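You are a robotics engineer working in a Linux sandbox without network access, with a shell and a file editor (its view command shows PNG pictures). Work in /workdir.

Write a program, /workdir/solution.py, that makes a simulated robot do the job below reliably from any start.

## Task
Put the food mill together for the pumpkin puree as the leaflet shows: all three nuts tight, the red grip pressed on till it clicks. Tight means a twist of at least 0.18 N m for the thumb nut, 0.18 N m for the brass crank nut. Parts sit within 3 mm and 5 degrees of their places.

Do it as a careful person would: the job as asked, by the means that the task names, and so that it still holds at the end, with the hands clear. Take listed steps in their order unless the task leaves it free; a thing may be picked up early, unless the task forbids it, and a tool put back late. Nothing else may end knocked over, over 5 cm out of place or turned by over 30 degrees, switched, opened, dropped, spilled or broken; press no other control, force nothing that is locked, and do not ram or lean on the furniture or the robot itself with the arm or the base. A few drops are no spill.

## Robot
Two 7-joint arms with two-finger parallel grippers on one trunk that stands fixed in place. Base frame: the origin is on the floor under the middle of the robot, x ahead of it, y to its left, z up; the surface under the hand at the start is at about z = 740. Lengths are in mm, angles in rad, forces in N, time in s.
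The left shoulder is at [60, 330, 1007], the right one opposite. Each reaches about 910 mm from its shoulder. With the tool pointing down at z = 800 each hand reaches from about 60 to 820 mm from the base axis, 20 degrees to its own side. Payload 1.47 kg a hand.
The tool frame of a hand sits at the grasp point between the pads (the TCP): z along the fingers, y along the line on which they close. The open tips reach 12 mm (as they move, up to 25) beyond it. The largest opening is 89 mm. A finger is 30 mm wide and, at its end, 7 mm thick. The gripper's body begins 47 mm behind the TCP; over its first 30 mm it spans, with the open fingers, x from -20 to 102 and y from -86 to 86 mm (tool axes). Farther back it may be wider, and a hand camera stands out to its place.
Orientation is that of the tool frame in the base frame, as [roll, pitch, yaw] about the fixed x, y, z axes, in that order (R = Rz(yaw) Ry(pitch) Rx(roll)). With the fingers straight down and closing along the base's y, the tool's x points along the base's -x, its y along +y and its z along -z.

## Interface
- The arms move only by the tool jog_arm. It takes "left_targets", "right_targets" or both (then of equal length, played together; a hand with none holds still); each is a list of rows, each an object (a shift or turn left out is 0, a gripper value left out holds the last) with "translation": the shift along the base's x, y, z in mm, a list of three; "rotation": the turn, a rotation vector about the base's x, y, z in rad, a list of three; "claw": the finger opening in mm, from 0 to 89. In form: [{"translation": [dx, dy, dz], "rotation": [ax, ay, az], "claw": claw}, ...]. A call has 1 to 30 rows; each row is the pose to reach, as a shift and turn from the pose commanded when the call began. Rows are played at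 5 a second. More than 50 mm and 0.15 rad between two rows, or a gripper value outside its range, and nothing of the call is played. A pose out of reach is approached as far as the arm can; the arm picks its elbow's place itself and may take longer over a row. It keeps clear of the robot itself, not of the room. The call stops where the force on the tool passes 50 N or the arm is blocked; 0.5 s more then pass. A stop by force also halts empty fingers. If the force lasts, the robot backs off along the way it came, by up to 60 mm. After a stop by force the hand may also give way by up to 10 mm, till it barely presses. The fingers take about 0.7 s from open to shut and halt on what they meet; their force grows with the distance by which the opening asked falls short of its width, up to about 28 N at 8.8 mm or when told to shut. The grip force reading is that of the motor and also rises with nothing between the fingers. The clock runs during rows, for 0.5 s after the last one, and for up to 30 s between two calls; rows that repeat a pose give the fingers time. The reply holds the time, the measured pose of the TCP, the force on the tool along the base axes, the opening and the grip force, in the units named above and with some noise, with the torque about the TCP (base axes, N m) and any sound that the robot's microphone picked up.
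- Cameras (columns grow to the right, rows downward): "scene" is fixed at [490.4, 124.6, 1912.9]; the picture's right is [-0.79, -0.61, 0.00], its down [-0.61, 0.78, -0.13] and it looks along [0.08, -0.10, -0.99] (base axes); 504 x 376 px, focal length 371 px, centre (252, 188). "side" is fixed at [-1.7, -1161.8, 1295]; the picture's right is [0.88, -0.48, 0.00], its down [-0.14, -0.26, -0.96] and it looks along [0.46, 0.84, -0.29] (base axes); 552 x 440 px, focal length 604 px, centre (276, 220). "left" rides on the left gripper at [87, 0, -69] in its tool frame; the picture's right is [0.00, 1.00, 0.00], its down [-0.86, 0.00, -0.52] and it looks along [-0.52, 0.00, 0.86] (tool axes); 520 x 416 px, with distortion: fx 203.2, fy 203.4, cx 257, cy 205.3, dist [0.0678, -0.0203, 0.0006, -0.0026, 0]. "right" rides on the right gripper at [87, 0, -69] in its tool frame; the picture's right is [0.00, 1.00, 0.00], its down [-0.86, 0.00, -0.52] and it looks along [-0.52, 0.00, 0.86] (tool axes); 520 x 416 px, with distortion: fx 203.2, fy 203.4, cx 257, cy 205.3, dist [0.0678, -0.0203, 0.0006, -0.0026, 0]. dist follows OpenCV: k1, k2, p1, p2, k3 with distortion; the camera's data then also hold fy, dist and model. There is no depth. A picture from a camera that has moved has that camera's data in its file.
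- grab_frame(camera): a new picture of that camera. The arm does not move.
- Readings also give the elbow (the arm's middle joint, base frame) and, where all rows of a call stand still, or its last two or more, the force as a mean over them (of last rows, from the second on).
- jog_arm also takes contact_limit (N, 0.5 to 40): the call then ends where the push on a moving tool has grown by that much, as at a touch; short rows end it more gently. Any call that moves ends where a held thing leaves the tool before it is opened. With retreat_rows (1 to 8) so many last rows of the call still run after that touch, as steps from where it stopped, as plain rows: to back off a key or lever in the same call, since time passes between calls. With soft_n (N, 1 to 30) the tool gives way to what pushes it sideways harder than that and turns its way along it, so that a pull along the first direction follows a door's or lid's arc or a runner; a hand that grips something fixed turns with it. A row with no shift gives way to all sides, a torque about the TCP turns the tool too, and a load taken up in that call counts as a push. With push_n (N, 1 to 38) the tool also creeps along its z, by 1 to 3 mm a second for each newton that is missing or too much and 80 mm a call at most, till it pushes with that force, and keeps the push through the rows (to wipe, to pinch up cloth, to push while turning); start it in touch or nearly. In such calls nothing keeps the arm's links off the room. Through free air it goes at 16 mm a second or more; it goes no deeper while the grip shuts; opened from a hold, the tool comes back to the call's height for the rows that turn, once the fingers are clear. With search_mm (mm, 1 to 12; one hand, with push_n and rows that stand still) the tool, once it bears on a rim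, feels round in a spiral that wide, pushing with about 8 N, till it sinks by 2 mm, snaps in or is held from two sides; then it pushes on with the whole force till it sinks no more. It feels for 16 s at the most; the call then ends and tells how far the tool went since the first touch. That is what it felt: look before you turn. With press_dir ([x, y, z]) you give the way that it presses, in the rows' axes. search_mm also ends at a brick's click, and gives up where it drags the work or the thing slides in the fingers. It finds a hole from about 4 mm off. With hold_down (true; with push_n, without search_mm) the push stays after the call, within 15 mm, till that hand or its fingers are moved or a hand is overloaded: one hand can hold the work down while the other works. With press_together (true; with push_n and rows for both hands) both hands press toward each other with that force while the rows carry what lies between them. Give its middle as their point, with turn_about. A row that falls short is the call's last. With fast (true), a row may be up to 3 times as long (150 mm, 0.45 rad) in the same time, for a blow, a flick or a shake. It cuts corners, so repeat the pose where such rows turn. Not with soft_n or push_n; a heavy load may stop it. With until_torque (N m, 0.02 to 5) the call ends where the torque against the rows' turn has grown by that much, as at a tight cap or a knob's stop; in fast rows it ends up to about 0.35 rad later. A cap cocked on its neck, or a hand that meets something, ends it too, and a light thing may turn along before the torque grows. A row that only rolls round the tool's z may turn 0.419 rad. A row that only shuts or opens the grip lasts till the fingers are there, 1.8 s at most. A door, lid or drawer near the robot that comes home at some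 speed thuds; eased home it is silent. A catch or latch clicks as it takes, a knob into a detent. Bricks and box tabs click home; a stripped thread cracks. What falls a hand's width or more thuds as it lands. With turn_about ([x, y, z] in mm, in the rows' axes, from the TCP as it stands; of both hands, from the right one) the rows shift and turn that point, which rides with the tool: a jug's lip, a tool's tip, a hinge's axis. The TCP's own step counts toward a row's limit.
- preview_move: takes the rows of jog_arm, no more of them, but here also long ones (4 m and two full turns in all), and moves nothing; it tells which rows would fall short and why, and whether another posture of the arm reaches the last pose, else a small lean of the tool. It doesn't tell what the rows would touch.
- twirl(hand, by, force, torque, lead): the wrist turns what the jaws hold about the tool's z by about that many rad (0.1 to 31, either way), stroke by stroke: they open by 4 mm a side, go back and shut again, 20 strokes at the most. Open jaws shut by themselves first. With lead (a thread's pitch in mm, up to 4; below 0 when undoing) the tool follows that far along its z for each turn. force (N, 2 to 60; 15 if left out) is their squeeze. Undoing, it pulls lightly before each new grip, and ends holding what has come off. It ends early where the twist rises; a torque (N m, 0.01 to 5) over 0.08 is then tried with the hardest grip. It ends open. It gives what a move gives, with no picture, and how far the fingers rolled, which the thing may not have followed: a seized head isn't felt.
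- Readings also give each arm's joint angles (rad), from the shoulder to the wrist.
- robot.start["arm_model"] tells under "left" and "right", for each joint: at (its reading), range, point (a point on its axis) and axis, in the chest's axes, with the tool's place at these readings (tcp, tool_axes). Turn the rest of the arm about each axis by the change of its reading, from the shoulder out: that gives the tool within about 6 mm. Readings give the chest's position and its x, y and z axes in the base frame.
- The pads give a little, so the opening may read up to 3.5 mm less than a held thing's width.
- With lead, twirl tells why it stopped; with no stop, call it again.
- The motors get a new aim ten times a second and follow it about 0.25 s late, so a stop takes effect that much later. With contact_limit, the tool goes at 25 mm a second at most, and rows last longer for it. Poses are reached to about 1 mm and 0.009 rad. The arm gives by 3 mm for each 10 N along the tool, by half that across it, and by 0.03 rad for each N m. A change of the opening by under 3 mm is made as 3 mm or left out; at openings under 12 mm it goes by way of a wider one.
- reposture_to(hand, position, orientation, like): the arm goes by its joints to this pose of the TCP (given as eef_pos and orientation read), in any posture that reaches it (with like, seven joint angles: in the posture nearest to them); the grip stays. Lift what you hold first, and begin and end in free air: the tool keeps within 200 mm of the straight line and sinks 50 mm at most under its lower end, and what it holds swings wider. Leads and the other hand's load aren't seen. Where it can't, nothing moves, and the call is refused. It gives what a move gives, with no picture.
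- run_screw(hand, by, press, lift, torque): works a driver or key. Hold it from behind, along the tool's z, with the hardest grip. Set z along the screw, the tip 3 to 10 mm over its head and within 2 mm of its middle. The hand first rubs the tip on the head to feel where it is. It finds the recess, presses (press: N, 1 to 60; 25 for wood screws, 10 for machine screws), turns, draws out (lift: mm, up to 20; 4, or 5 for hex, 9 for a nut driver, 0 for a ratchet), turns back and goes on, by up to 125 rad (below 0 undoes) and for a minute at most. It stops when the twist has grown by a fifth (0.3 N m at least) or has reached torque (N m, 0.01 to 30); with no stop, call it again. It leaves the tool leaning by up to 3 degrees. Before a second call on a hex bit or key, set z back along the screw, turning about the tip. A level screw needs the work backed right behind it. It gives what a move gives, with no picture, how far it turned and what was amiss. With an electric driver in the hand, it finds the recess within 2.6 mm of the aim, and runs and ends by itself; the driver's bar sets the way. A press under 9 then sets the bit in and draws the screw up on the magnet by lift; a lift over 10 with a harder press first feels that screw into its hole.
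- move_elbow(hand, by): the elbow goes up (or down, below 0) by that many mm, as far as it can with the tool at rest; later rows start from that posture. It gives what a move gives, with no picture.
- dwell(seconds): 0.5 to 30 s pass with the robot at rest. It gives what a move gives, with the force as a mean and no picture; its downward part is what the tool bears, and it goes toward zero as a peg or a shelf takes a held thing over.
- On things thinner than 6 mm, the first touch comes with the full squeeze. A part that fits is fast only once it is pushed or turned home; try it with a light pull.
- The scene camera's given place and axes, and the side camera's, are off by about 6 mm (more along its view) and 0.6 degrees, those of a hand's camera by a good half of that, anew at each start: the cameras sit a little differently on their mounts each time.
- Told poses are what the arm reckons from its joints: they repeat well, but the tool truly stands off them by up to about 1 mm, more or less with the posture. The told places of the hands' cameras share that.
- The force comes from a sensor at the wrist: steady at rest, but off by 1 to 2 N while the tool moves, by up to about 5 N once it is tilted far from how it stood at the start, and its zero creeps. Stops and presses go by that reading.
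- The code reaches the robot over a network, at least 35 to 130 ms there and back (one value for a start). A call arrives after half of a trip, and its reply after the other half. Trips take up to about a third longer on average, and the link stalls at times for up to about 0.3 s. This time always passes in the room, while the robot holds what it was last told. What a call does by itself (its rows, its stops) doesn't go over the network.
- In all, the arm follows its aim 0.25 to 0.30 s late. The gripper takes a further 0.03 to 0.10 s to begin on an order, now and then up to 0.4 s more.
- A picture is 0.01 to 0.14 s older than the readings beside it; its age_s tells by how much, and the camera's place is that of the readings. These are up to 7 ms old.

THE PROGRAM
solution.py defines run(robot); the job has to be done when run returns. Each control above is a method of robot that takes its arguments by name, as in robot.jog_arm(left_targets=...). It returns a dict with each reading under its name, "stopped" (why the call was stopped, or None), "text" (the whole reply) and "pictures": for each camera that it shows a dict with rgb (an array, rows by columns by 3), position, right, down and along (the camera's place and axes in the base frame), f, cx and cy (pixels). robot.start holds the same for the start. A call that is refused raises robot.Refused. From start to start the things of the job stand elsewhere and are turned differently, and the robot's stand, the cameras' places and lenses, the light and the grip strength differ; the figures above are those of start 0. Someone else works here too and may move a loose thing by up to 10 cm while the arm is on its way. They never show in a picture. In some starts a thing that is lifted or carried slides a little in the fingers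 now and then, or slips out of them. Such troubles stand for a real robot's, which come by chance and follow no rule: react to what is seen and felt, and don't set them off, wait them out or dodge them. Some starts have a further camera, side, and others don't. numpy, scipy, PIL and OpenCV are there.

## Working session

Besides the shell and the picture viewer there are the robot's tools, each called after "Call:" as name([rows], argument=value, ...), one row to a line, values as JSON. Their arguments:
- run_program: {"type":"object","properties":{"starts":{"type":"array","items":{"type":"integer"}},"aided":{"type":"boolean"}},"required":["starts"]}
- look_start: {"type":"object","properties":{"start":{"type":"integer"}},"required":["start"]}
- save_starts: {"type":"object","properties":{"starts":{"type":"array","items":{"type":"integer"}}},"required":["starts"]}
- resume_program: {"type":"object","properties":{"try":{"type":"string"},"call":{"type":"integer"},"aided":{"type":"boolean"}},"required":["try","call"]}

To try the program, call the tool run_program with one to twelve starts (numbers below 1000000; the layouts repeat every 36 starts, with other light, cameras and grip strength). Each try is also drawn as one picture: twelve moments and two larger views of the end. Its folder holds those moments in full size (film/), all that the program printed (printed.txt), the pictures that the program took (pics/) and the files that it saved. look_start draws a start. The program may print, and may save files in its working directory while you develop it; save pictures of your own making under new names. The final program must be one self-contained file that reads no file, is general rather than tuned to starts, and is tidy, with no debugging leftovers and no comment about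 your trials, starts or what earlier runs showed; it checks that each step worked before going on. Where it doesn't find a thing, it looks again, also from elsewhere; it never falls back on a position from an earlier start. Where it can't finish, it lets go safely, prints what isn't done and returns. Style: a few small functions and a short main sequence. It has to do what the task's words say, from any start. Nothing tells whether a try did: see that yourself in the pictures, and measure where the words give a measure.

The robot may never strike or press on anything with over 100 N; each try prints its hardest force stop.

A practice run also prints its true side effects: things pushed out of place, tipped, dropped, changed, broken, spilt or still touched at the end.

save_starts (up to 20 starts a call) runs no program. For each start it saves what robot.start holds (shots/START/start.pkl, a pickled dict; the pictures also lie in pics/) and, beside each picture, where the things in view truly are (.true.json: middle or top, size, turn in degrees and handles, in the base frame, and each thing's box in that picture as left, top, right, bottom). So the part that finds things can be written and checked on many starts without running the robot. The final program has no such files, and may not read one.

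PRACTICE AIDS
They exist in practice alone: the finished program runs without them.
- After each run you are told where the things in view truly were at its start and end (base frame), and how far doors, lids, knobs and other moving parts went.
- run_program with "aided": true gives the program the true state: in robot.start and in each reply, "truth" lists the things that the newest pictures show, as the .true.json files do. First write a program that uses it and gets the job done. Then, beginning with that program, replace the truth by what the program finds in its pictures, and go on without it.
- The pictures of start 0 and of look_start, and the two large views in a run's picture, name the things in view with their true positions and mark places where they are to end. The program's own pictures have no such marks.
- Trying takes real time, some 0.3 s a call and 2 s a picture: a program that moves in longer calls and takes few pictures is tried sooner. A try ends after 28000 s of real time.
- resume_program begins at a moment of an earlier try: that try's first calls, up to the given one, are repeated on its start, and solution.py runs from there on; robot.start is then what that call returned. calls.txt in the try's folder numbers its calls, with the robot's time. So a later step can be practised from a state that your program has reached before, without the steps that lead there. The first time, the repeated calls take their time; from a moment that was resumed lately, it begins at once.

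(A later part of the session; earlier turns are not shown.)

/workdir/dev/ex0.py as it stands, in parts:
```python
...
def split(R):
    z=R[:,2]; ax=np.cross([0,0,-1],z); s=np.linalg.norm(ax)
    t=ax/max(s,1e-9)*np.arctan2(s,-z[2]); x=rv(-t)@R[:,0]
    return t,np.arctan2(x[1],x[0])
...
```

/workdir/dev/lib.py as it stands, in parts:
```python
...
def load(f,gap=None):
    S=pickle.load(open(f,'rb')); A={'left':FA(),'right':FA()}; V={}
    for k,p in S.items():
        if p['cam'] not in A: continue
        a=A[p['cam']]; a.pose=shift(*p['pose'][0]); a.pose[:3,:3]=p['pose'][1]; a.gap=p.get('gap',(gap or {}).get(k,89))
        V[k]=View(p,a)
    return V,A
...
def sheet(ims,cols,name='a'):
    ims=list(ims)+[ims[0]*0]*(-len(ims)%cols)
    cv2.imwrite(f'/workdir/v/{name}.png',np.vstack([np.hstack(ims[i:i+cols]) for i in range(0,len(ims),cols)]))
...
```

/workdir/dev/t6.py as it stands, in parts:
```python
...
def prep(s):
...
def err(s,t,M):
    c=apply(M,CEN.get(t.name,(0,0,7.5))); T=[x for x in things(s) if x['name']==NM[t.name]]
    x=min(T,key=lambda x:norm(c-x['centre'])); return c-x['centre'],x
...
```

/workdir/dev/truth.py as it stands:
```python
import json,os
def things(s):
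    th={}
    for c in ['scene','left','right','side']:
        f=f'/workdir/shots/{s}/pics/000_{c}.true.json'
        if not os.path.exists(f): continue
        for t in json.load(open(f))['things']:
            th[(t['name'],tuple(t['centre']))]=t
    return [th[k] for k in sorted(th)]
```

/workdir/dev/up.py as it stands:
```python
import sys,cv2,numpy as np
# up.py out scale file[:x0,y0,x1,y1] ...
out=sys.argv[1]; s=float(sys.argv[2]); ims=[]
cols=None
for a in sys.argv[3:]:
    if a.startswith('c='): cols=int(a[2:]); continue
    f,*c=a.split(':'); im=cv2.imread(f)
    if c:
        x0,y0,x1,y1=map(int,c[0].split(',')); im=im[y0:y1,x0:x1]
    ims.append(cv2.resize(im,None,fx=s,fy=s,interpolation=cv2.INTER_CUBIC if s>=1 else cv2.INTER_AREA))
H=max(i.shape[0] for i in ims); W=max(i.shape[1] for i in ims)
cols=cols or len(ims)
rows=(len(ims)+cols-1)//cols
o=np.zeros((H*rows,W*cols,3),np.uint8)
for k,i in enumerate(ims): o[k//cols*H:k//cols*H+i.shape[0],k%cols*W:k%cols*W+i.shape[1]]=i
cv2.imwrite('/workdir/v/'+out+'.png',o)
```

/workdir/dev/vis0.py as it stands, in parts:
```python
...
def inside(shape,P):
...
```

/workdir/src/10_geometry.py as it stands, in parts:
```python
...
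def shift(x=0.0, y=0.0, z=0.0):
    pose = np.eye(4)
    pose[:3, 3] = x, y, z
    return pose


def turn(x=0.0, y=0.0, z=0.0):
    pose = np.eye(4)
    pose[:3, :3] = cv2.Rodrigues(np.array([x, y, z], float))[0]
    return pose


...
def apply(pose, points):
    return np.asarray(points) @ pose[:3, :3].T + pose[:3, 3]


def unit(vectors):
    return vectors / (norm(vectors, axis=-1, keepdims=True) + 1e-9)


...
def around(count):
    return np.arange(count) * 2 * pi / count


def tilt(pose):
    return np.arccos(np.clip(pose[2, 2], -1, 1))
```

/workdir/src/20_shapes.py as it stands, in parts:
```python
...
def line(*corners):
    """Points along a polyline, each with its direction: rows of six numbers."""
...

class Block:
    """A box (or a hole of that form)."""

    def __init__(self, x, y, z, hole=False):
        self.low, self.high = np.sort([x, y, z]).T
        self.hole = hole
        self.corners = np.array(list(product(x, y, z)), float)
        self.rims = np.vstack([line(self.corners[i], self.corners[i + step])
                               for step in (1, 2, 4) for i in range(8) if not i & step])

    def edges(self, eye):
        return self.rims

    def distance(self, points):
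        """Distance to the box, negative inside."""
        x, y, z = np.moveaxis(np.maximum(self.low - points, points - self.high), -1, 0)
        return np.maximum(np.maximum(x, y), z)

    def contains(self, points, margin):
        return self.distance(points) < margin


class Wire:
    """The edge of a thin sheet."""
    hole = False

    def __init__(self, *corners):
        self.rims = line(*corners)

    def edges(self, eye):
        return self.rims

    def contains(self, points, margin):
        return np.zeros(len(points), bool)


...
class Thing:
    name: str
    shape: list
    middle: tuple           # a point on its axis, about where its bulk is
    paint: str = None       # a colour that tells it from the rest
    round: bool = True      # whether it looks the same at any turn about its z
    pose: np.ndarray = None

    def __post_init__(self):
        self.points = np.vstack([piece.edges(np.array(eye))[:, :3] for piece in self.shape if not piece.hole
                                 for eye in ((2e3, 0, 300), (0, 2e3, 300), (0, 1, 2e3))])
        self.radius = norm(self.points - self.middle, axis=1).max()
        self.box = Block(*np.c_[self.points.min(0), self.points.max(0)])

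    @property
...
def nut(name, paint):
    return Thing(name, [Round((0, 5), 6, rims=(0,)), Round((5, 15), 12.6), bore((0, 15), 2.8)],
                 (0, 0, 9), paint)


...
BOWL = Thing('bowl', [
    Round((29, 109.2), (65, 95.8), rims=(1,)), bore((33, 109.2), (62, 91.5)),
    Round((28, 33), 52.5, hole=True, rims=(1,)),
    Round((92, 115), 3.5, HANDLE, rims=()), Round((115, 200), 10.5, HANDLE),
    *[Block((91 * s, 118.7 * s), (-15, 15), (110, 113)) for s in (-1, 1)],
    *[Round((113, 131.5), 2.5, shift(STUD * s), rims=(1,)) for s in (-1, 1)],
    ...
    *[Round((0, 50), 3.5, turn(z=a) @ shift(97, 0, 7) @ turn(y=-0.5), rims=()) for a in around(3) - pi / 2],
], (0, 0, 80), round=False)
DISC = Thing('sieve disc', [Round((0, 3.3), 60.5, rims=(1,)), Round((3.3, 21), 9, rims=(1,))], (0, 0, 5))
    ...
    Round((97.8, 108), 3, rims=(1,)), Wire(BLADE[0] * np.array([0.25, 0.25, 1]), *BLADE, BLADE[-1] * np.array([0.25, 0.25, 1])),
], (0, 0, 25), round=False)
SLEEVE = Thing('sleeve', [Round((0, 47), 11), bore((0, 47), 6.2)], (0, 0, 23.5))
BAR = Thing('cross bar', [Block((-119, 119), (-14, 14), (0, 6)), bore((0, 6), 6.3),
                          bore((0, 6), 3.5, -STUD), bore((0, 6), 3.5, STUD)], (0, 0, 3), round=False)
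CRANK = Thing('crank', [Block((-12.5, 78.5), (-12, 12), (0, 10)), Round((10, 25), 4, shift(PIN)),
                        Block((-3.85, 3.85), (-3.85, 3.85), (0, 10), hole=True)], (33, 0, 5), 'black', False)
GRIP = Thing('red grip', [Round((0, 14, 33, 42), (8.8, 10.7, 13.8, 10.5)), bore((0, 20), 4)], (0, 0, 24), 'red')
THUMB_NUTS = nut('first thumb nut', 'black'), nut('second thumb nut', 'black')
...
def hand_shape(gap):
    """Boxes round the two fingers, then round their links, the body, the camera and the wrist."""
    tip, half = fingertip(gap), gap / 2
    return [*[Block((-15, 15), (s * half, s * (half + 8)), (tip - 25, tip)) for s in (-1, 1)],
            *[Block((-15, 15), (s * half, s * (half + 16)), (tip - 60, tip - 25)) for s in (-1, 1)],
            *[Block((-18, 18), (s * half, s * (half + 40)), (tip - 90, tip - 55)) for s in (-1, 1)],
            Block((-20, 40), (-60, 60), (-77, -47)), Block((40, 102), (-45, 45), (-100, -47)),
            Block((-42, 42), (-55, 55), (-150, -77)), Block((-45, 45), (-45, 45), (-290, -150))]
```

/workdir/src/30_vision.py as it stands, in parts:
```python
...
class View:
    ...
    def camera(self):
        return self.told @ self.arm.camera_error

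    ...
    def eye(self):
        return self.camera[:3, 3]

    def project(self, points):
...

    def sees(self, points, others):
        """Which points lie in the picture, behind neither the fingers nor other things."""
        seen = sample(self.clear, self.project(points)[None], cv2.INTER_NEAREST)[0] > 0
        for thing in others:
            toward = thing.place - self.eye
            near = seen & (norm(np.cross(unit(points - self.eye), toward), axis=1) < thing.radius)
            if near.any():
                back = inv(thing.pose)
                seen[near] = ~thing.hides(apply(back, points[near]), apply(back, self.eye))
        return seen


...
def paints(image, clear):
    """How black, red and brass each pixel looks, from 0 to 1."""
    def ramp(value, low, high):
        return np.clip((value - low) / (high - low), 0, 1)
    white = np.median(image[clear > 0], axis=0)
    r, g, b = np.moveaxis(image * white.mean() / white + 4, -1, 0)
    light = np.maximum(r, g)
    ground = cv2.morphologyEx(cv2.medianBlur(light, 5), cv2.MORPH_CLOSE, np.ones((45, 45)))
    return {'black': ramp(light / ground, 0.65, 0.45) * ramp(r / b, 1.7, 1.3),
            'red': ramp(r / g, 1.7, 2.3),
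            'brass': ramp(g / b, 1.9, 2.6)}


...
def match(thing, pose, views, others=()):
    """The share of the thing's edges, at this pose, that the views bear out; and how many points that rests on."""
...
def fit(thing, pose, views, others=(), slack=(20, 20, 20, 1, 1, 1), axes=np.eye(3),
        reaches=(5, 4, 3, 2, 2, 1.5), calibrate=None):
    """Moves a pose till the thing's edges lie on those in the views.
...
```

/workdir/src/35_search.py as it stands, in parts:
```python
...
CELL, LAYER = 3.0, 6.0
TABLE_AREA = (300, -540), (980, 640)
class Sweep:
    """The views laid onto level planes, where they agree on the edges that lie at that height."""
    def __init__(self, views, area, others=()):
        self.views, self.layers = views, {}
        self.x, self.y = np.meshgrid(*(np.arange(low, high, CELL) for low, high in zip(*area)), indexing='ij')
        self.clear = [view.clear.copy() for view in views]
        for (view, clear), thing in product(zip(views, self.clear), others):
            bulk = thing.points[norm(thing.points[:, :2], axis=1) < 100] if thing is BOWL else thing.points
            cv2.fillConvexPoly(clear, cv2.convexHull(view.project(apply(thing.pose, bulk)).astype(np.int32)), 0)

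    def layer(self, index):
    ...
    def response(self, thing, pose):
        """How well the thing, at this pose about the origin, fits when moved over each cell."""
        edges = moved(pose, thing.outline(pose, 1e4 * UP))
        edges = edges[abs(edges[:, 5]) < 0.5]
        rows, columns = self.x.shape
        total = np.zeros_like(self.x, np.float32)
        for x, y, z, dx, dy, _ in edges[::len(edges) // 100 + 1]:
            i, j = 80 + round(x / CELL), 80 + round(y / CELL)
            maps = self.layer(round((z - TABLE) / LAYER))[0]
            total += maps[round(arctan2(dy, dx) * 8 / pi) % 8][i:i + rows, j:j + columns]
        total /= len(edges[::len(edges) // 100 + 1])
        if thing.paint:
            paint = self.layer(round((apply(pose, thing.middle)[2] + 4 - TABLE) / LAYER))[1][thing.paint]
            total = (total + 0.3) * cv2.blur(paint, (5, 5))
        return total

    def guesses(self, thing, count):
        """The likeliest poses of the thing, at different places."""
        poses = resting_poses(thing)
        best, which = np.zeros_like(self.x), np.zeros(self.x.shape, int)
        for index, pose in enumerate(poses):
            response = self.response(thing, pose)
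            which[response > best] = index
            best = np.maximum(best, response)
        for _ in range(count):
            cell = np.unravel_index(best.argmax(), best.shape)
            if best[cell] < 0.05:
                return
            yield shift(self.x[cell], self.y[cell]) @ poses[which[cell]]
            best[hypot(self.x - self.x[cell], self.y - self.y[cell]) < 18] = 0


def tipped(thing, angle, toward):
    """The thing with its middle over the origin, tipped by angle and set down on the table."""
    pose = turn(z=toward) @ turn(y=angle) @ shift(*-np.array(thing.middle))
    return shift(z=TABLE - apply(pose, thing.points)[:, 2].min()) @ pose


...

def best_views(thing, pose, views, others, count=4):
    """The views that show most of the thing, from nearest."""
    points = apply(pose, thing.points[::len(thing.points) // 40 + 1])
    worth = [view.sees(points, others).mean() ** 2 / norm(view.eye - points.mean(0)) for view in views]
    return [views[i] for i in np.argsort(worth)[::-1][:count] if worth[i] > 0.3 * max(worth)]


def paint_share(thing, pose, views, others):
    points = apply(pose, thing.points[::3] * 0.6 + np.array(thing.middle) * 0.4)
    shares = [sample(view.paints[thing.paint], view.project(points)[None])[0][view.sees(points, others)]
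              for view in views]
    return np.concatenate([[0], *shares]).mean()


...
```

```bash
cd /workdir && cat > dev/t7.py <<'E'
exec(open('/workdir/dev/t6.py').read().split("if __name__")[0])
ims=[]
for s,c in [(7,(879,-390,747)),(19,(897,-135,747)),(19,(763,-178,755)),(14,(557,-166,770)),(34,(799,-258,750)),(5,(849,-202,763))]:
    V,A=prep(s); L=[]
    for k,v in V.items():
        P=np.array([c],float)
        if v.sees(P,[BOWL])[0]: L.append((norm(v.eye-c),k))
    print(s,c,[(int(d),k) for d,k in sorted(L)])
    for d,k in sorted(L)[:5]:
        u=V[k].project(np.array(c,float)); z=3; Am=np.array([[z,0,125-u[0]*z],[0,z,125-u[1]*z]]); ims.append(cv2.warpAffine(V[k].lens['rgb'][...,::-1].copy(),Am,(250,250),flags=cv2.INTER_CUBIC))
    ims+=[ims[0]*0]*(-len(ims)%5)
sheet(ims,5)
E
python3 dev/t7.py
```

```text
7 (879, -390, 747) [(386, 'r1'), (544, 'rc1')]
19 (897, -135, 747) [(419, 'r1'), (475, 'lc1'), (516, 'rc1')]
19 (763, -178, 755) [(364, 'r1'), (391, 'rc0'), (450, 'rc1')]
14 (557, -166, 770) [(353, 'rc1'), (361, 'rc0'), (362, 'r0'), (366, 'l0'), (403, 'lc0'), (457, 'lc1')]
34 (799, -258, 750) [(363, 'r1'), (365, 'rc0'), (426, 'lc2'), (434, 'rc1'), (463, 'lc1')]
5 (849, -202, 763) [(367, 'r1'), (475, 'lc1'), (483, 'rc1')]
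```

View /workdir/v/a.png

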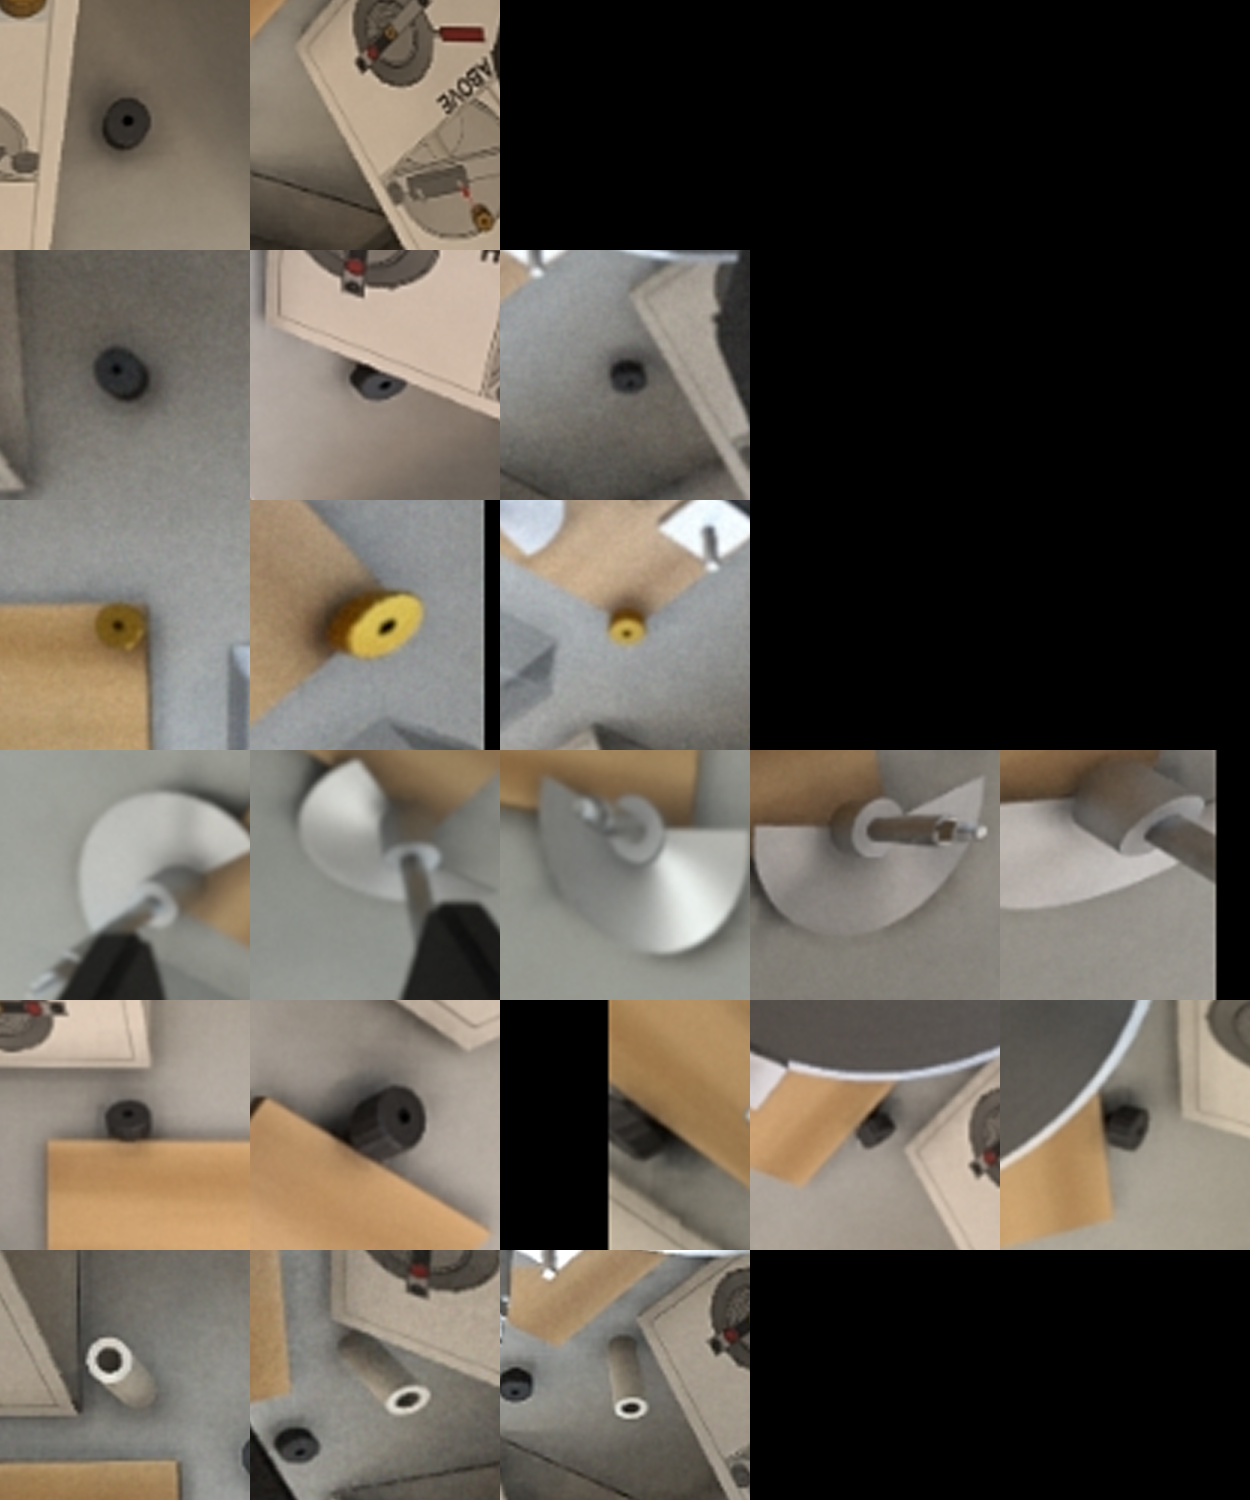

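```bash
cd /workdir && python3 - <<'E'
import sys; sys.path.insert(0,'dev')
from truth import *
import json,collections
C=collections.defaultdict(list)
for s in range(36):
    for t in things(s):
        C[(t['name'],tuple(t['size']))].append((s,t))
for k,v in sorted(C.items()):
    if any(w in k[0] for w in ('nut','mill ','grip','sleeve','disc','cross')) and 'leaflet' not in k[0]: continue
    print(k,len(v),[ (s,t['centre'],t['yaw'],t['tilt']) for s,t in v[:3]])
print(json.load(open('shots/4/pics/000_scene.true.json')).keys())
d=json.load(open('shots/4/pics/000_scene.true.json'))
for k in d:
    if k!='things': print(k,str(d[k])[:900])
E
python3 dev/up.py a 1.6 c=2 shots/4/pics/000_scene.png shots/19/pics/000_scene.png shots/0/pics/000_side.png shots/35/pics/000_scene.png
```

```text
('clear panel cover', (196.0, 110.0, 56.0)) 17 [(1, [655.0, -445.0, 768.0], 0.0, 0), (4, [605.0, -395.0, 768.0], 0.0, 0), (7, [605.0, -495.0, 768.0], 0.0, 0)]
('ribbed rest', (100.0, 180.0, 15.0)) 11 [(2, [600.0, 360.0, 747.0], -84.0, 0), (3, [605.0, 386.0, 747.0], -91.0, 0), (4, [591.0, 352.0, 747.0], -76.0, 0)]
dict_keys(['time_s', 'things'])
time_s 0.0
```

View /workdir/v/a.png

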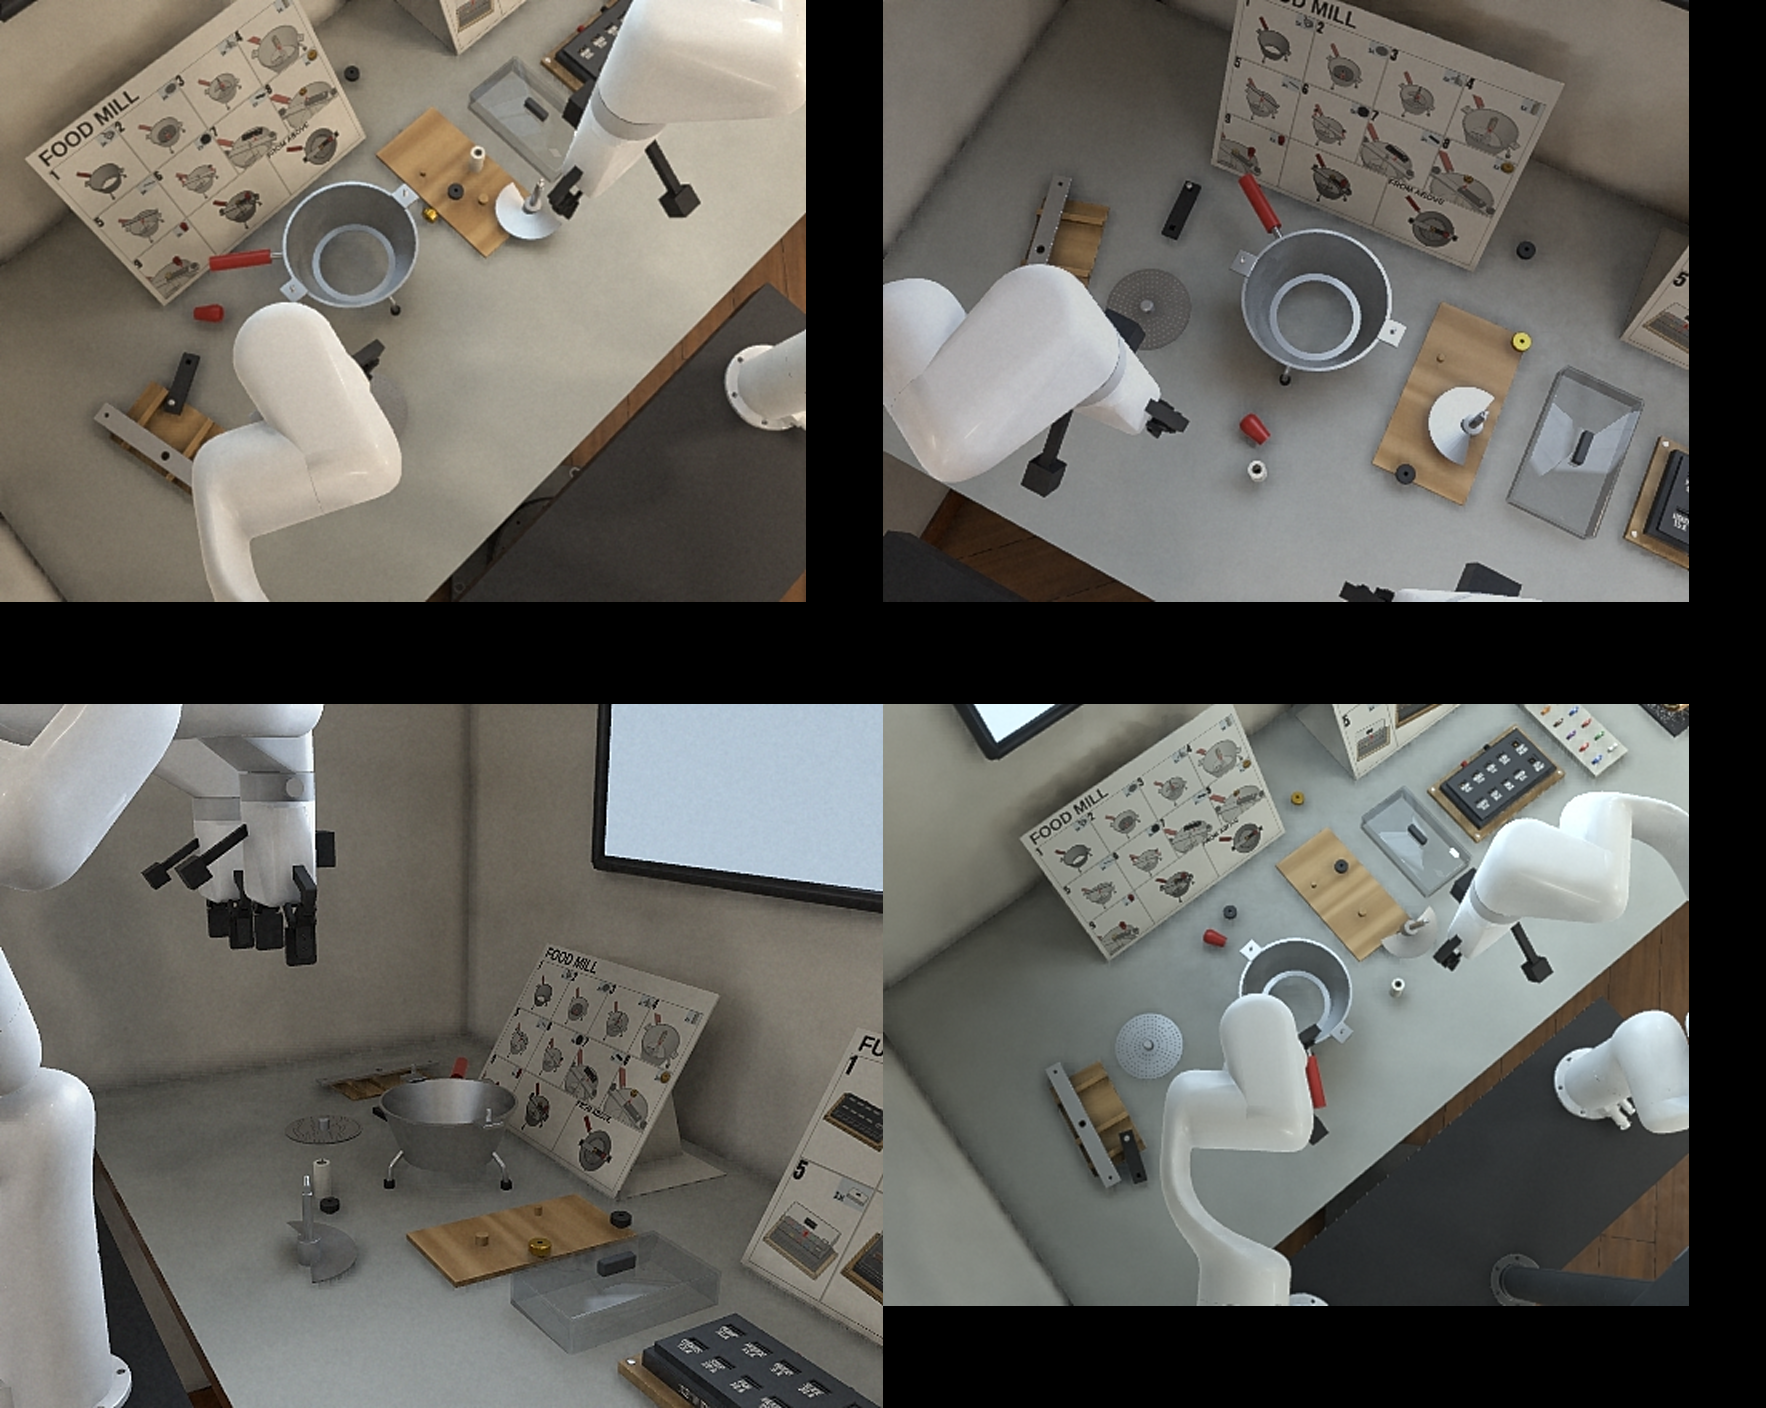

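```bash
cd /workdir && cat > dev/t8.py <<'E'
exec(open('/workdir/dev/t6.py').read().split("if __name__")[0])
from scipy.optimize import least_squares
V,A=prep(4)
def at(v,uv,z): return least_squares(lambda p:v.project(np.r_[p,z])-uv,[700,0]).x
def ray(v,uv): d=np.r_[at(v,uv,740),740]-v.eye; return unit(d)
a=at(V['r1'],(182,184),741); b=at(V['l1'],(335,188),741); c=at(V['r1'],(312,178),741); d=at(V['r1'],(519,178),741)
print(a,b,norm(a-b),c,d)
for nm,v,p,q,uv in (('1R',V['r1'],a,b,(112,0)),('1L',V['l1'],b,a,(440,0)),('2L',V['r1'],c,d,(378,0))):
    e=np.r_[unit(q-p),0]; r=ray(v,uv); t=(np.r_[p,741]-v.eye)@e/(r@e); P=v.eye+r*t-np.r_[p,741]; print(nm,P,np.degrees(arctan2(hypot(*P[:2]),P[2])))
S=pickle.load(open('/workdir/shots/35/start.pkl','rb'))['pictures']['scene']
def sray(uv): return unit(np.array(S['along'])+(uv[0]-S['cx'])/S['f']*np.array(S['right'])+(uv[1]-S['cy'])/S['f']*np.array(S['down']))
o=np.array(S['position'])
for uv,z in [((1105,960),741),((1285,829),741),((1020,835),1005),((1358,777),741)]:
    r=sray(((uv[0]-883)/1.6,(uv[1]-704)/1.6)); print(o+r*(z-o[2])/r[2])
S=pickle.load(open('/workdir/shots/0/start.pkl','rb'))['pictures']['side']; o=np.array(S['position'])
r=sray((617/1.6,(1197-704)/1.6)); p=o+r*(741-o[2])/r[2]; r=sray((718/1.6,(993-704)/1.6)); q=o+r*(p[1]-o[1])/r[1]; print(p,q-p)
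r=sray((742/1.6,(1263-704)/1.6)); p=o+r*(741-o[2])/r[2]; r=sray((856/1.6,(1030-704)/1.6)); q=o+r*(p[1]-o[1])/r[1]; print(p,q-p)
E
python3 dev/t8.py; grep -h leaflet -r runs/014_start4/*.txt | head -3; python3 - <<'E'
import pickle
S=pickle.load(open('/workdir/runs/014_start4/shots.pkl','rb'))
print({(t['name'],tuple(t['centre']),tuple(t['size']),t['yaw'],t['tilt']) for p in S.values() for t in p['truth'] if 'nut' not in t['name']})
E
```

```text
[ 775.07 -176.01] [765.38 237.86] 413.987394618622 [ 785.87 -406.21] [ 783.96 -755.76]
1R [157.38   3.68 158.9 ] 44.73417779388419
1L [128.71   3.01 197.4 ] 33.11217179962531
2L [119.67  -0.65 188.99] 32.3436066035264
[782.25 214.46 741.  ]
[ 782.16 -215.34  741.  ]
[ 930.6   206.56 1005.  ]
[ 780.19 -399.78  741.  ]
[ 761.99 -243.89  741.  ] [149.87   0.   260.4 ]
[ 777.65 -452.64  741.  ] [144.66   0.   259.24]
{('ribbed rest', (591.0, 352.0, 747.0), (100.0, 180.0, 15.0), -76.0, 0), ('bearing sleeve', (611.0, -269.0, 771.0), (22.0, 22.0, 47.0), 161.0, 0), ('food mill bowl', (627.0, 15.0, 806.0), (289.0, 224.0, 132.0), -90.0, 0), ('mill paddle', (500.0, -263.0, 802.0), (110.0, 78.0, 108.0), -16.0, 0), ('crank grip', (709.0, 199.0, 753.0), (28.0, 28.0, 42.0), -26.0, 82), ('mill parts board', (615.0, -234.0, 750.0), (130.0, 250.0, 20.0), -89.0, 0), ('cross bar', (585.0, 376.0, 758.0), (238.0, 28.0, 6.0), 14.0, 0), ('mill crank', (654.0, 295.0, 756.0), (91.0, 24.0, 25.0), 124.0, 4), ('leaflet', (879.0, -610.0, 873.0), (420.0, 193.0, 265.0), -90.0, 0), ('clear panel cover', (605.0, -395.0, 768.0), (196.0, 110.0, 56.0), 0.0, 0), ('sieve disc', (438.0, 127.0, 750.0), (121.0, 121.0, 21.0), -101.0, 0), ('leaflet', (867.0, 33.0, 873.0), (420.0, 193.0, 265.0), -89.0, 0)}
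```

```bash
cd /workdir && python3 - <<'E'
s=open('src/20_shapes.py').read()
a=s.index('class Block'); b=s.index('class Wire')
s=s[:a]+'''class Block:
    """A box (or a hole of that form)."""

    def __init__(self, x, y, z, at=np.eye(4), hole=False):
        self.low, self.high = np.sort([x, y, z]).T
        self.back, self.hole = inv(at), hole
        self.corners = apply(at, list(product(x, y, z)))
        self.rims = np.vstack([line(self.corners[i], self.corners[i + step])
                               for step in (1, 2, 4) for i in range(8) if not i & step])

    def edges(self, eye):
        return self.rims

    def distance(self, points):
        """Distance to the box, negative inside."""
        points = apply(self.back, points)
        x, y, z = np.moveaxis(np.maximum(self.low - points, points - self.high), -1, 0)
        return np.maximum(np.maximum(x, y), z)

    def contains(self, points, margin):
        return self.distance(points) < margin


'''+s[b:]
s=s.replace("""    round: bool = True      # whether it looks the same at any turn about its z
""","""    yaws: tuple = (0,)      # the turns about its z that are told apart in a search
    tips: tuple = (0,)      # how far from upright it may come to rest, in degrees
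""")
s=s.replace("(0, 0, 9), paint)","(0, 0, 9), paint, tips=(0, 45, 90))").replace("], (0, 0, 80), round=False)","], (0, 0, 80), yaws=around(72))").replace("], (0, 0, 25), round=False)","], (0, 0, 25), yaws=around(12), tips=(0, 15))")
s=s.replace("(0, 0, 23.5))","(0, 0, 23.5), 'white', tips=(0, 90))").replace("(0, 0, 3), round=False)","(0, 0, 3), yaws=around(72) / 2)").replace("'black', False)","'black', around(48))").replace("(0, 0, 24), 'red')","(0, 0, 24), 'red', tips=(0, 82))")
s=s.replace("PARTS = ","""LEAFLETS = [Thing('leaflet', [Block((0, 3), (-210, 210), (0, 306), turn(y=radians(30)))], (0, 0, 0),
                  yaws=radians(np.arange(-12, 13, 1.5))) for _ in range(2)]
PARTS = """)
s=s.replace("""            Block((-20, 40), (-60, 60), (-77, -47)), Block((40, 102), (-45, 45), (-100, -47)),
            Block((-42, 42), (-55, 55), (-150, -77)), Block((-45, 45), (-45, 45), (-290, -150))]""","""            Block((-20, 20), (-55, 55), (-77, -47)), Block((20, 104), (-18, 18), (-140, -47)),
            Block((-40, 40), (-55, 55), (-150, -77)), Block((-60, 45), (-42, 42), (-290, -100))]""")
open('src/20_shapes.py','w').write(s)
s=open('src/30_vision.py').read()
s=s.replace('"""How black, red and brass each','"""How black, white, red and brass each')
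s=s.replace("""    return {'black': ramp(light / ground, 0.65, 0.45) * ramp(r / b, 1.7, 1.3),
""","""    shade = cv2.morphologyEx(cv2.medianBlur(np.minimum(light, 255).astype(np.uint8), 15), cv2.MORPH_OPEN, np.ones((35, 35)))
    grey = ramp(r / b, 1.7, 1.3)
    return {'black': ramp(light / ground, 0.65, 0.45) * grey,
            'white': ramp(light / (shade + 1.0), 1.1, 1.3) * grey,
""")
open('src/30_vision.py','w').write(s)
s=open('src/35_search.py').read()
s=s.replace("abs(edges[:, 5]) < 0.5]","(abs(edges[:, 5]) < 0.9) & (edges[:, 2] < TABLE + 135)]\n        edges = edges[::len(edges) // 100 + 1]").replace("in edges[::len(edges) // 100 + 1]:","in edges:").replace("total /= len(edges[::len(edges) // 100 + 1])","total /= len(edges)")
s=s.replace("round((apply(pose, thing.middle)[2] + 4 - TABLE) / LAYER)","round((np.percentile(edges[:, 2], 70) - TABLE) / LAYER)").replace("* cv2.blur(paint, (5, 5))","* np.minimum(2 * cv2.blur(paint, (5, 5)), 1)")
s=s.replace("< 18] = 0","< max(18, thing.radius / 4)] = 0")
a=s.index('def tipped'); b=s.index('def best_views')
s=s[:a]+'''def rest(thing, attitude):
    """The thing in this attitude on the table, with its middle over the origin."""
    pose = attitude @ shift(*-np.array(thing.middle))
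    return shift(z=TABLE - apply(pose, thing.points)[:, 2].min()) @ pose


def attitudes(thing, tips):
    for tip, yaw in product(radians(tips), thing.yaws):
        for toward in around(int(max(1, np.sqrt(abs(sin(tip))) * (6 + thing.radius / 4 + 4 * abs(sin(tip)))))):
            yield turn(z=toward) @ turn(y=tip) @ turn(z=yaw - toward)


def resting_poses(thing):
    rises = (0, 7, 14) if thing in PARTS else (0,)
    return [shift(z=rise) @ rest(thing, attitude) for attitude in attitudes(thing, thing.tips) for rise in rises]


'''+s[b:]
a=s.index('def paint_share')
s=s[:a]+'''def paint_contrast(thing, pose, view):
    """How much more of the thing's paint shows within its outline than just round it."""
    area = np.zeros_like(view.clear)
    cv2.fillConvexPoly(area, cv2.convexHull(view.project(apply(pose, thing.points)).round().astype(np.int32)), 1)
    ring = cv2.dilate(area, np.ones((11, 11))) - cv2.dilate(area, np.ones((5, 5)))
    return np.subtract(*(cv2.mean(view.paints[thing.paint], mask * view.clear)[0] for mask in (area, ring)))


def score(thing, pose, views, others):
    """From 0 to 1, how sure the views make it that the thing lies at this pose."""
    lowest = apply(pose, thing.points)[:, 2].min() - TABLE
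    if not views or not -6 < lowest < 25:
        return 0
    share = match(thing, pose, views, others)[0]
    if thing.paint:
        contrast = np.mean([paint_contrast(thing, pose, view) for view in views])
        share *= np.clip(contrast / (0.2 if thing.paint == 'white' else 0.5), 0, 1)
    return share


def find(thing, sweep, others, count=6):
    """The best score that any pose of the thing gets in the sweep's views, and that pose."""
    def refine(pose):
        views = best_views(thing, pose, sweep.views, others)
        pose = fit(thing, pose, views, others, slack=(20, 20, 6, 0.4, 0.4, 0.4))
        return score(thing, pose, views, others), pose

    best = max(map(refine, sweep.guesses(thing, count)), key=lambda found: found[0], default=(0, None))
    if best[0] > 0.1 and thing.radius < 30:
        centre = shift(*apply(best[1], thing.middle))
        others_tried = [centre @ attitude @ shift(*-np.array(thing.middle)) for attitude in attitudes(thing, thing.tips)]
        best = max(best, *map(refine, others_tried), key=lambda found: found[0])
    return best


'''
s=s.replace("""            bulk = thing.points[norm(thing.points[:, :2], axis=1) < 100] if thing is BOWL else thing.points
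            cv2.fillConvexPoly(clear, cv2.convexHull(view.project(apply(thing.pose, bulk)).astype(np.int32)), 0)
""","""            view.blank(clear, thing)
""")
open('src/35_search.py','w').write(s)
s=open('src/30_vision.py').read()
s=s.replace('''    def sees(self''','''    def blank(self, mask, thing):
        """Clears the pixels of mask that the thing covers."""
        for piece in thing.shape:
            points = apply(thing.pose, piece.edges(apply(inv(thing.pose), self.eye))[:, :3])
            points = points[unit(points - self.eye) @ self.camera[:3, 2] > 0.4]
            if len(points):
                cv2.fillConvexPoly(mask, cv2.convexHull(self.project(points).round().astype(np.int32)), 0)

    def sees(self''')
open('src/30_vision.py','w').write(s)
E
cat > dev/t9.py <<'E'
exec(open('/workdir/dev/t6.py').read().split("if __name__")[0])
for s in map(int,sys.argv[1:]):
    V,A=prep(s); t0=time.time(); vs=list(V.values()); known=[BOWL]; o=[]
    S=pickle.load(open(f'/workdir/runs/014_start{s}/shots.pkl','rb')); L={(*t['centre'][:2],t['yaw']) for p in S.values() for t in p['truth'] if t['name']=='leaflet'}
    for t in LEAFLETS:
        q,M=find(t,Sweep(vs,((680,-800),(960,300)),known),known,4)
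        if q>.2: t.pose=M; known.append(t); o.append('L%d %s t%d'%(100*q,apply(M,(96,0,0))[:2].round(),np.degrees(tilt(M))))
        else: o.append('L%d'%(100*q))
    print(s,o,L,'%.0fs'%(time.time()-t0)); o=[]
    for t in PARTS:
        q,M=find(t,Sweep(vs,TABLE_AREA,known),known)
        if M is None: o.append('none'); continue
        e,x=err(s,t,M); t.pose=M; known.append(t)
        o.append(t.name.split()[-1][:3]+' %d e%.1f t%d/%d'%(100*q,norm(e),np.degrees(tilt(M)),x['tilt']))
    print('   ',' | '.join(o),'%.0fs'%(time.time()-t0),flush=True)
E
export OMP_NUM_THREADS=1 OPENBLAS_NUM_THREADS=1; (python3 dev/t9.py 1 4 5 7 9 10 > /tmp/a.txt & python3 dev/t9.py 14 19 30 32 34 35 > /tmp/b.txt; wait); cat /tmp/a.txt /tmp/b.txt
```

```text
1 ['L68 [919.  31.] t0', 'L52 [919.  30.] t1'] {(929.0, -660.0, -90.0), (920.0, 30.0, -92.0)} 8s
    dis 43 e3.0 t0/0 | pad 58 e1.2 t0/0 | bar 77 e1.4 t2/0 | cra 49 e2.5 t2/0 | gri 57 e2.3 t83/83 | nut 42 e0.5 t3/0 | nut 77 e1.4 t1/0 | nut 68 e1.7 t3/0 | sle 76 e2.5 t87/90 67s
4 ['L67 [867.  34.] t0', 'L61 [866.  31.] t0'] {(879.0, -610.0, -90.0), (867.0, 33.0, -89.0)} 7s
    dis 49 e2.3 t0/0 | pad 43 e3.1 t0/0 | bar 75 e1.9 t1/0 | cra 52 e0.7 t4/4 | gri 58 e2.0 t81/82 | nut 29 e1.8 t86/90 | nut 63 e4.9 t29/0 | nut 48 e1.7 t3/0 | sle 39 e319.1 t97/0 62s
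5 ['L85 [ 929. -560.] t5', 'L85 [ 929. -560.] t5'] {(929.0, -560.0, -90.0), (929.0, 40.0, -90.0)} 6s
    dis 41 e2.5 t0/0 | pad 52 e1.6 t0/0 | bar 55 e2.1 t2/0 | cra 51 e4.3 t0/0 | gri 57 e7.1 t87/83 | nut 65 e2.1 t1/0 | nut 75 e1.0 t1/0 | nut 61 e1.3 t33/31 | sle 46 e401.4 t78/0 51s
7 ['L83 [ 869. -131.] t0', 'L0'] {(869.0, -131.0, -89.0)} 6s
    dis 39 e3.0 t0/0 | pad 53 e3.0 t0/0 | bar 52 e1.4 t0/0 | cra 26 e3.2 t5/15 | gri 67 e4.9 t81/83 | nut 36 e1.4 t5/0 | nut 74 e5.3 t7/0 | nut 74 e1.4 t3/0 | sle 35 e467.3 t118/0 49s
9 ['L84 [ 929. -560.] t4', 'L84 [ 929. -560.] t4'] {(929.0, -560.0, -90.0), (923.0, 46.0, -92.0)} 6s
    dis 52 e2.8 t2/0 | pad 48 e3.3 t0/0 | bar 81 e3.2 t6/0 | cra 37 e7.0 t9/17 | gri 58 e2.9 t87/83 | nut 58 e1.8 t4/0 | nut 72 e1.2 t4/0 | nut 62 e1.0 t2/0 | sle 57 e0.8 t0/0 48s
10 ['L79 [930. -24.] t0', 'L82 [929. -24.] t0'] {(931.0, -24.0, -91.0)} 6s
    dis 42 e2.4 t0/0 | pad 62 e2.8 t0/0 | bar 78 e1.7 t0/0 | cra 49 e1.0 t0/0 | gri 59 e1.4 t83/83 | nut 43 e6.9 t98/90 | nut 74 e1.4 t1/0 | nut 75 e0.8 t4/0 | sle 38 e623.5 t77/0 62s
14 ['L84 [ 977. -509.] t2', 'L84 [ 979. -509.] t0'] {(979.0, -510.0, -90.0), (970.0, 137.0, -88.0)} 7s
    dis 50 e1.6 t0/0 | pad 37 e3.0 t15/18 | bar 79 e1.7 t11/0 | cra 63 e1.4 t1/0 | gri 65 e0.7 t82/83 | nut 59 e1.5 t3/0 | nut 73 e0.5 t6/0 | nut 72 e1.5 t3/0 | sle 62 e1.4 t0/0 59s
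19 ['L84 [ 929. -508.] t1', 'L84 [ 929. -508.] t1'] {(923.0, 133.0, -88.0), (929.0, -510.0, -90.0)} 6s
    dis 58 e2.3 t1/0 | pad 50 e3.8 t0/0 | bar 68 e1.9 t7/0 | cra 55 e0.7 t0/0 | gri 52 e1.7 t86/83 | nut 35 e9.0 t4/0 | nut 73 e2.1 t3/0 | nut 36 e315.5 t70/0 | sle 47 e558.9 t93/0 55s
30 ['L78 [912. -50.] t0', 'L67 [911. -50.] t0'] {(913.0, -51.0, -88.0)} 7s
    dis 43 e2.5 t0/0 | pad 45 e4.4 t1/0 | bar 61 e0.8 t1/0 | cra 48 e2.1 t2/0 | gri 49 e1.8 t82/83 | nut 44 e1.6 t1/0 | nut 63 e2.1 t4/0 | nut 59 e2.9 t50/52 | sle 47 e3.0 t3/0 54s
32 ['L53 [862.  -8.] t0', 'L42 [860.  -9.] t1'] {(879.0, -660.0, -90.0), (865.0, -10.0, -94.0)} 5s
    dis 37 e4.3 t0/0 | pad 48 e2.7 t1/0 | bar 68 e1.6 t0/0 | cra 38 e4.5 t6/6 | gri 61 e5.4 t82/83 | nut 54 e3.4 t11/15 | nut 68 e2.0 t1/0 | nut 35 e98.8 t69/44 | sle 31 e628.9 t104/0 52s
34 ['L74 [930. -63.] t1', 'L74 [930. -63.] t1'] {(929.0, -60.0, -90.0)} 6s
    dis 46 e1.5 t0/0 | pad 55 e2.2 t0/0 | bar 75 e1.7 t0/0 | cra 25 e6.6 t15/0 | gri 58 e1.6 t85/83 | nut 33 e2.4 t6/0 | nut 48 e2.4 t40/37 | nut 68 e2.4 t4/0 | sle 44 e2.0 t86/90 60s
35 ['L57 [881. -12.] t0', 'L56 [881. -10.] t1'] {(879.0, -610.0, -90.0), (879.0, -10.0, -90.0)} 6s
    dis 60 e3.1 t1/0 | pad 16 e308.2 t14/18 | bar 72 e5.2 t8/0 | cra 30 e11.1 t5/13 | gri 32 e3.1 t99/83 | nut 26 e3.9 t12/0 | nut 55 e3.2 t2/0 | nut 51 e3.5 t2/0 | sle 52 e461.5 t78/0 54s
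```

```bash
cd /workdir && cat > dev/t10.py <<'E'
exec(open('/workdir/dev/t6.py').read().split("if __name__")[0])
ims=[]
for s,k in [(4,'r0'),(5,'r1'),(7,'r0'),(10,'r0'),(32,'r0'),(35,'r0')]:
    V,A=prep(s); v=V[k]; P=v.paints
    im=np.dstack([P['black']+P['white'],P['brass']+P['white'],P['red']+P['brass']+P['white']]).clip(0,1)*255*v.clear[...,None]
    ims+=[v.lens['rgb'][:300,:,::-1],im[:300].astype(np.uint8)]
sheet(ims,4)
E
python3 dev/t10.py
```

```text
(no output)
```

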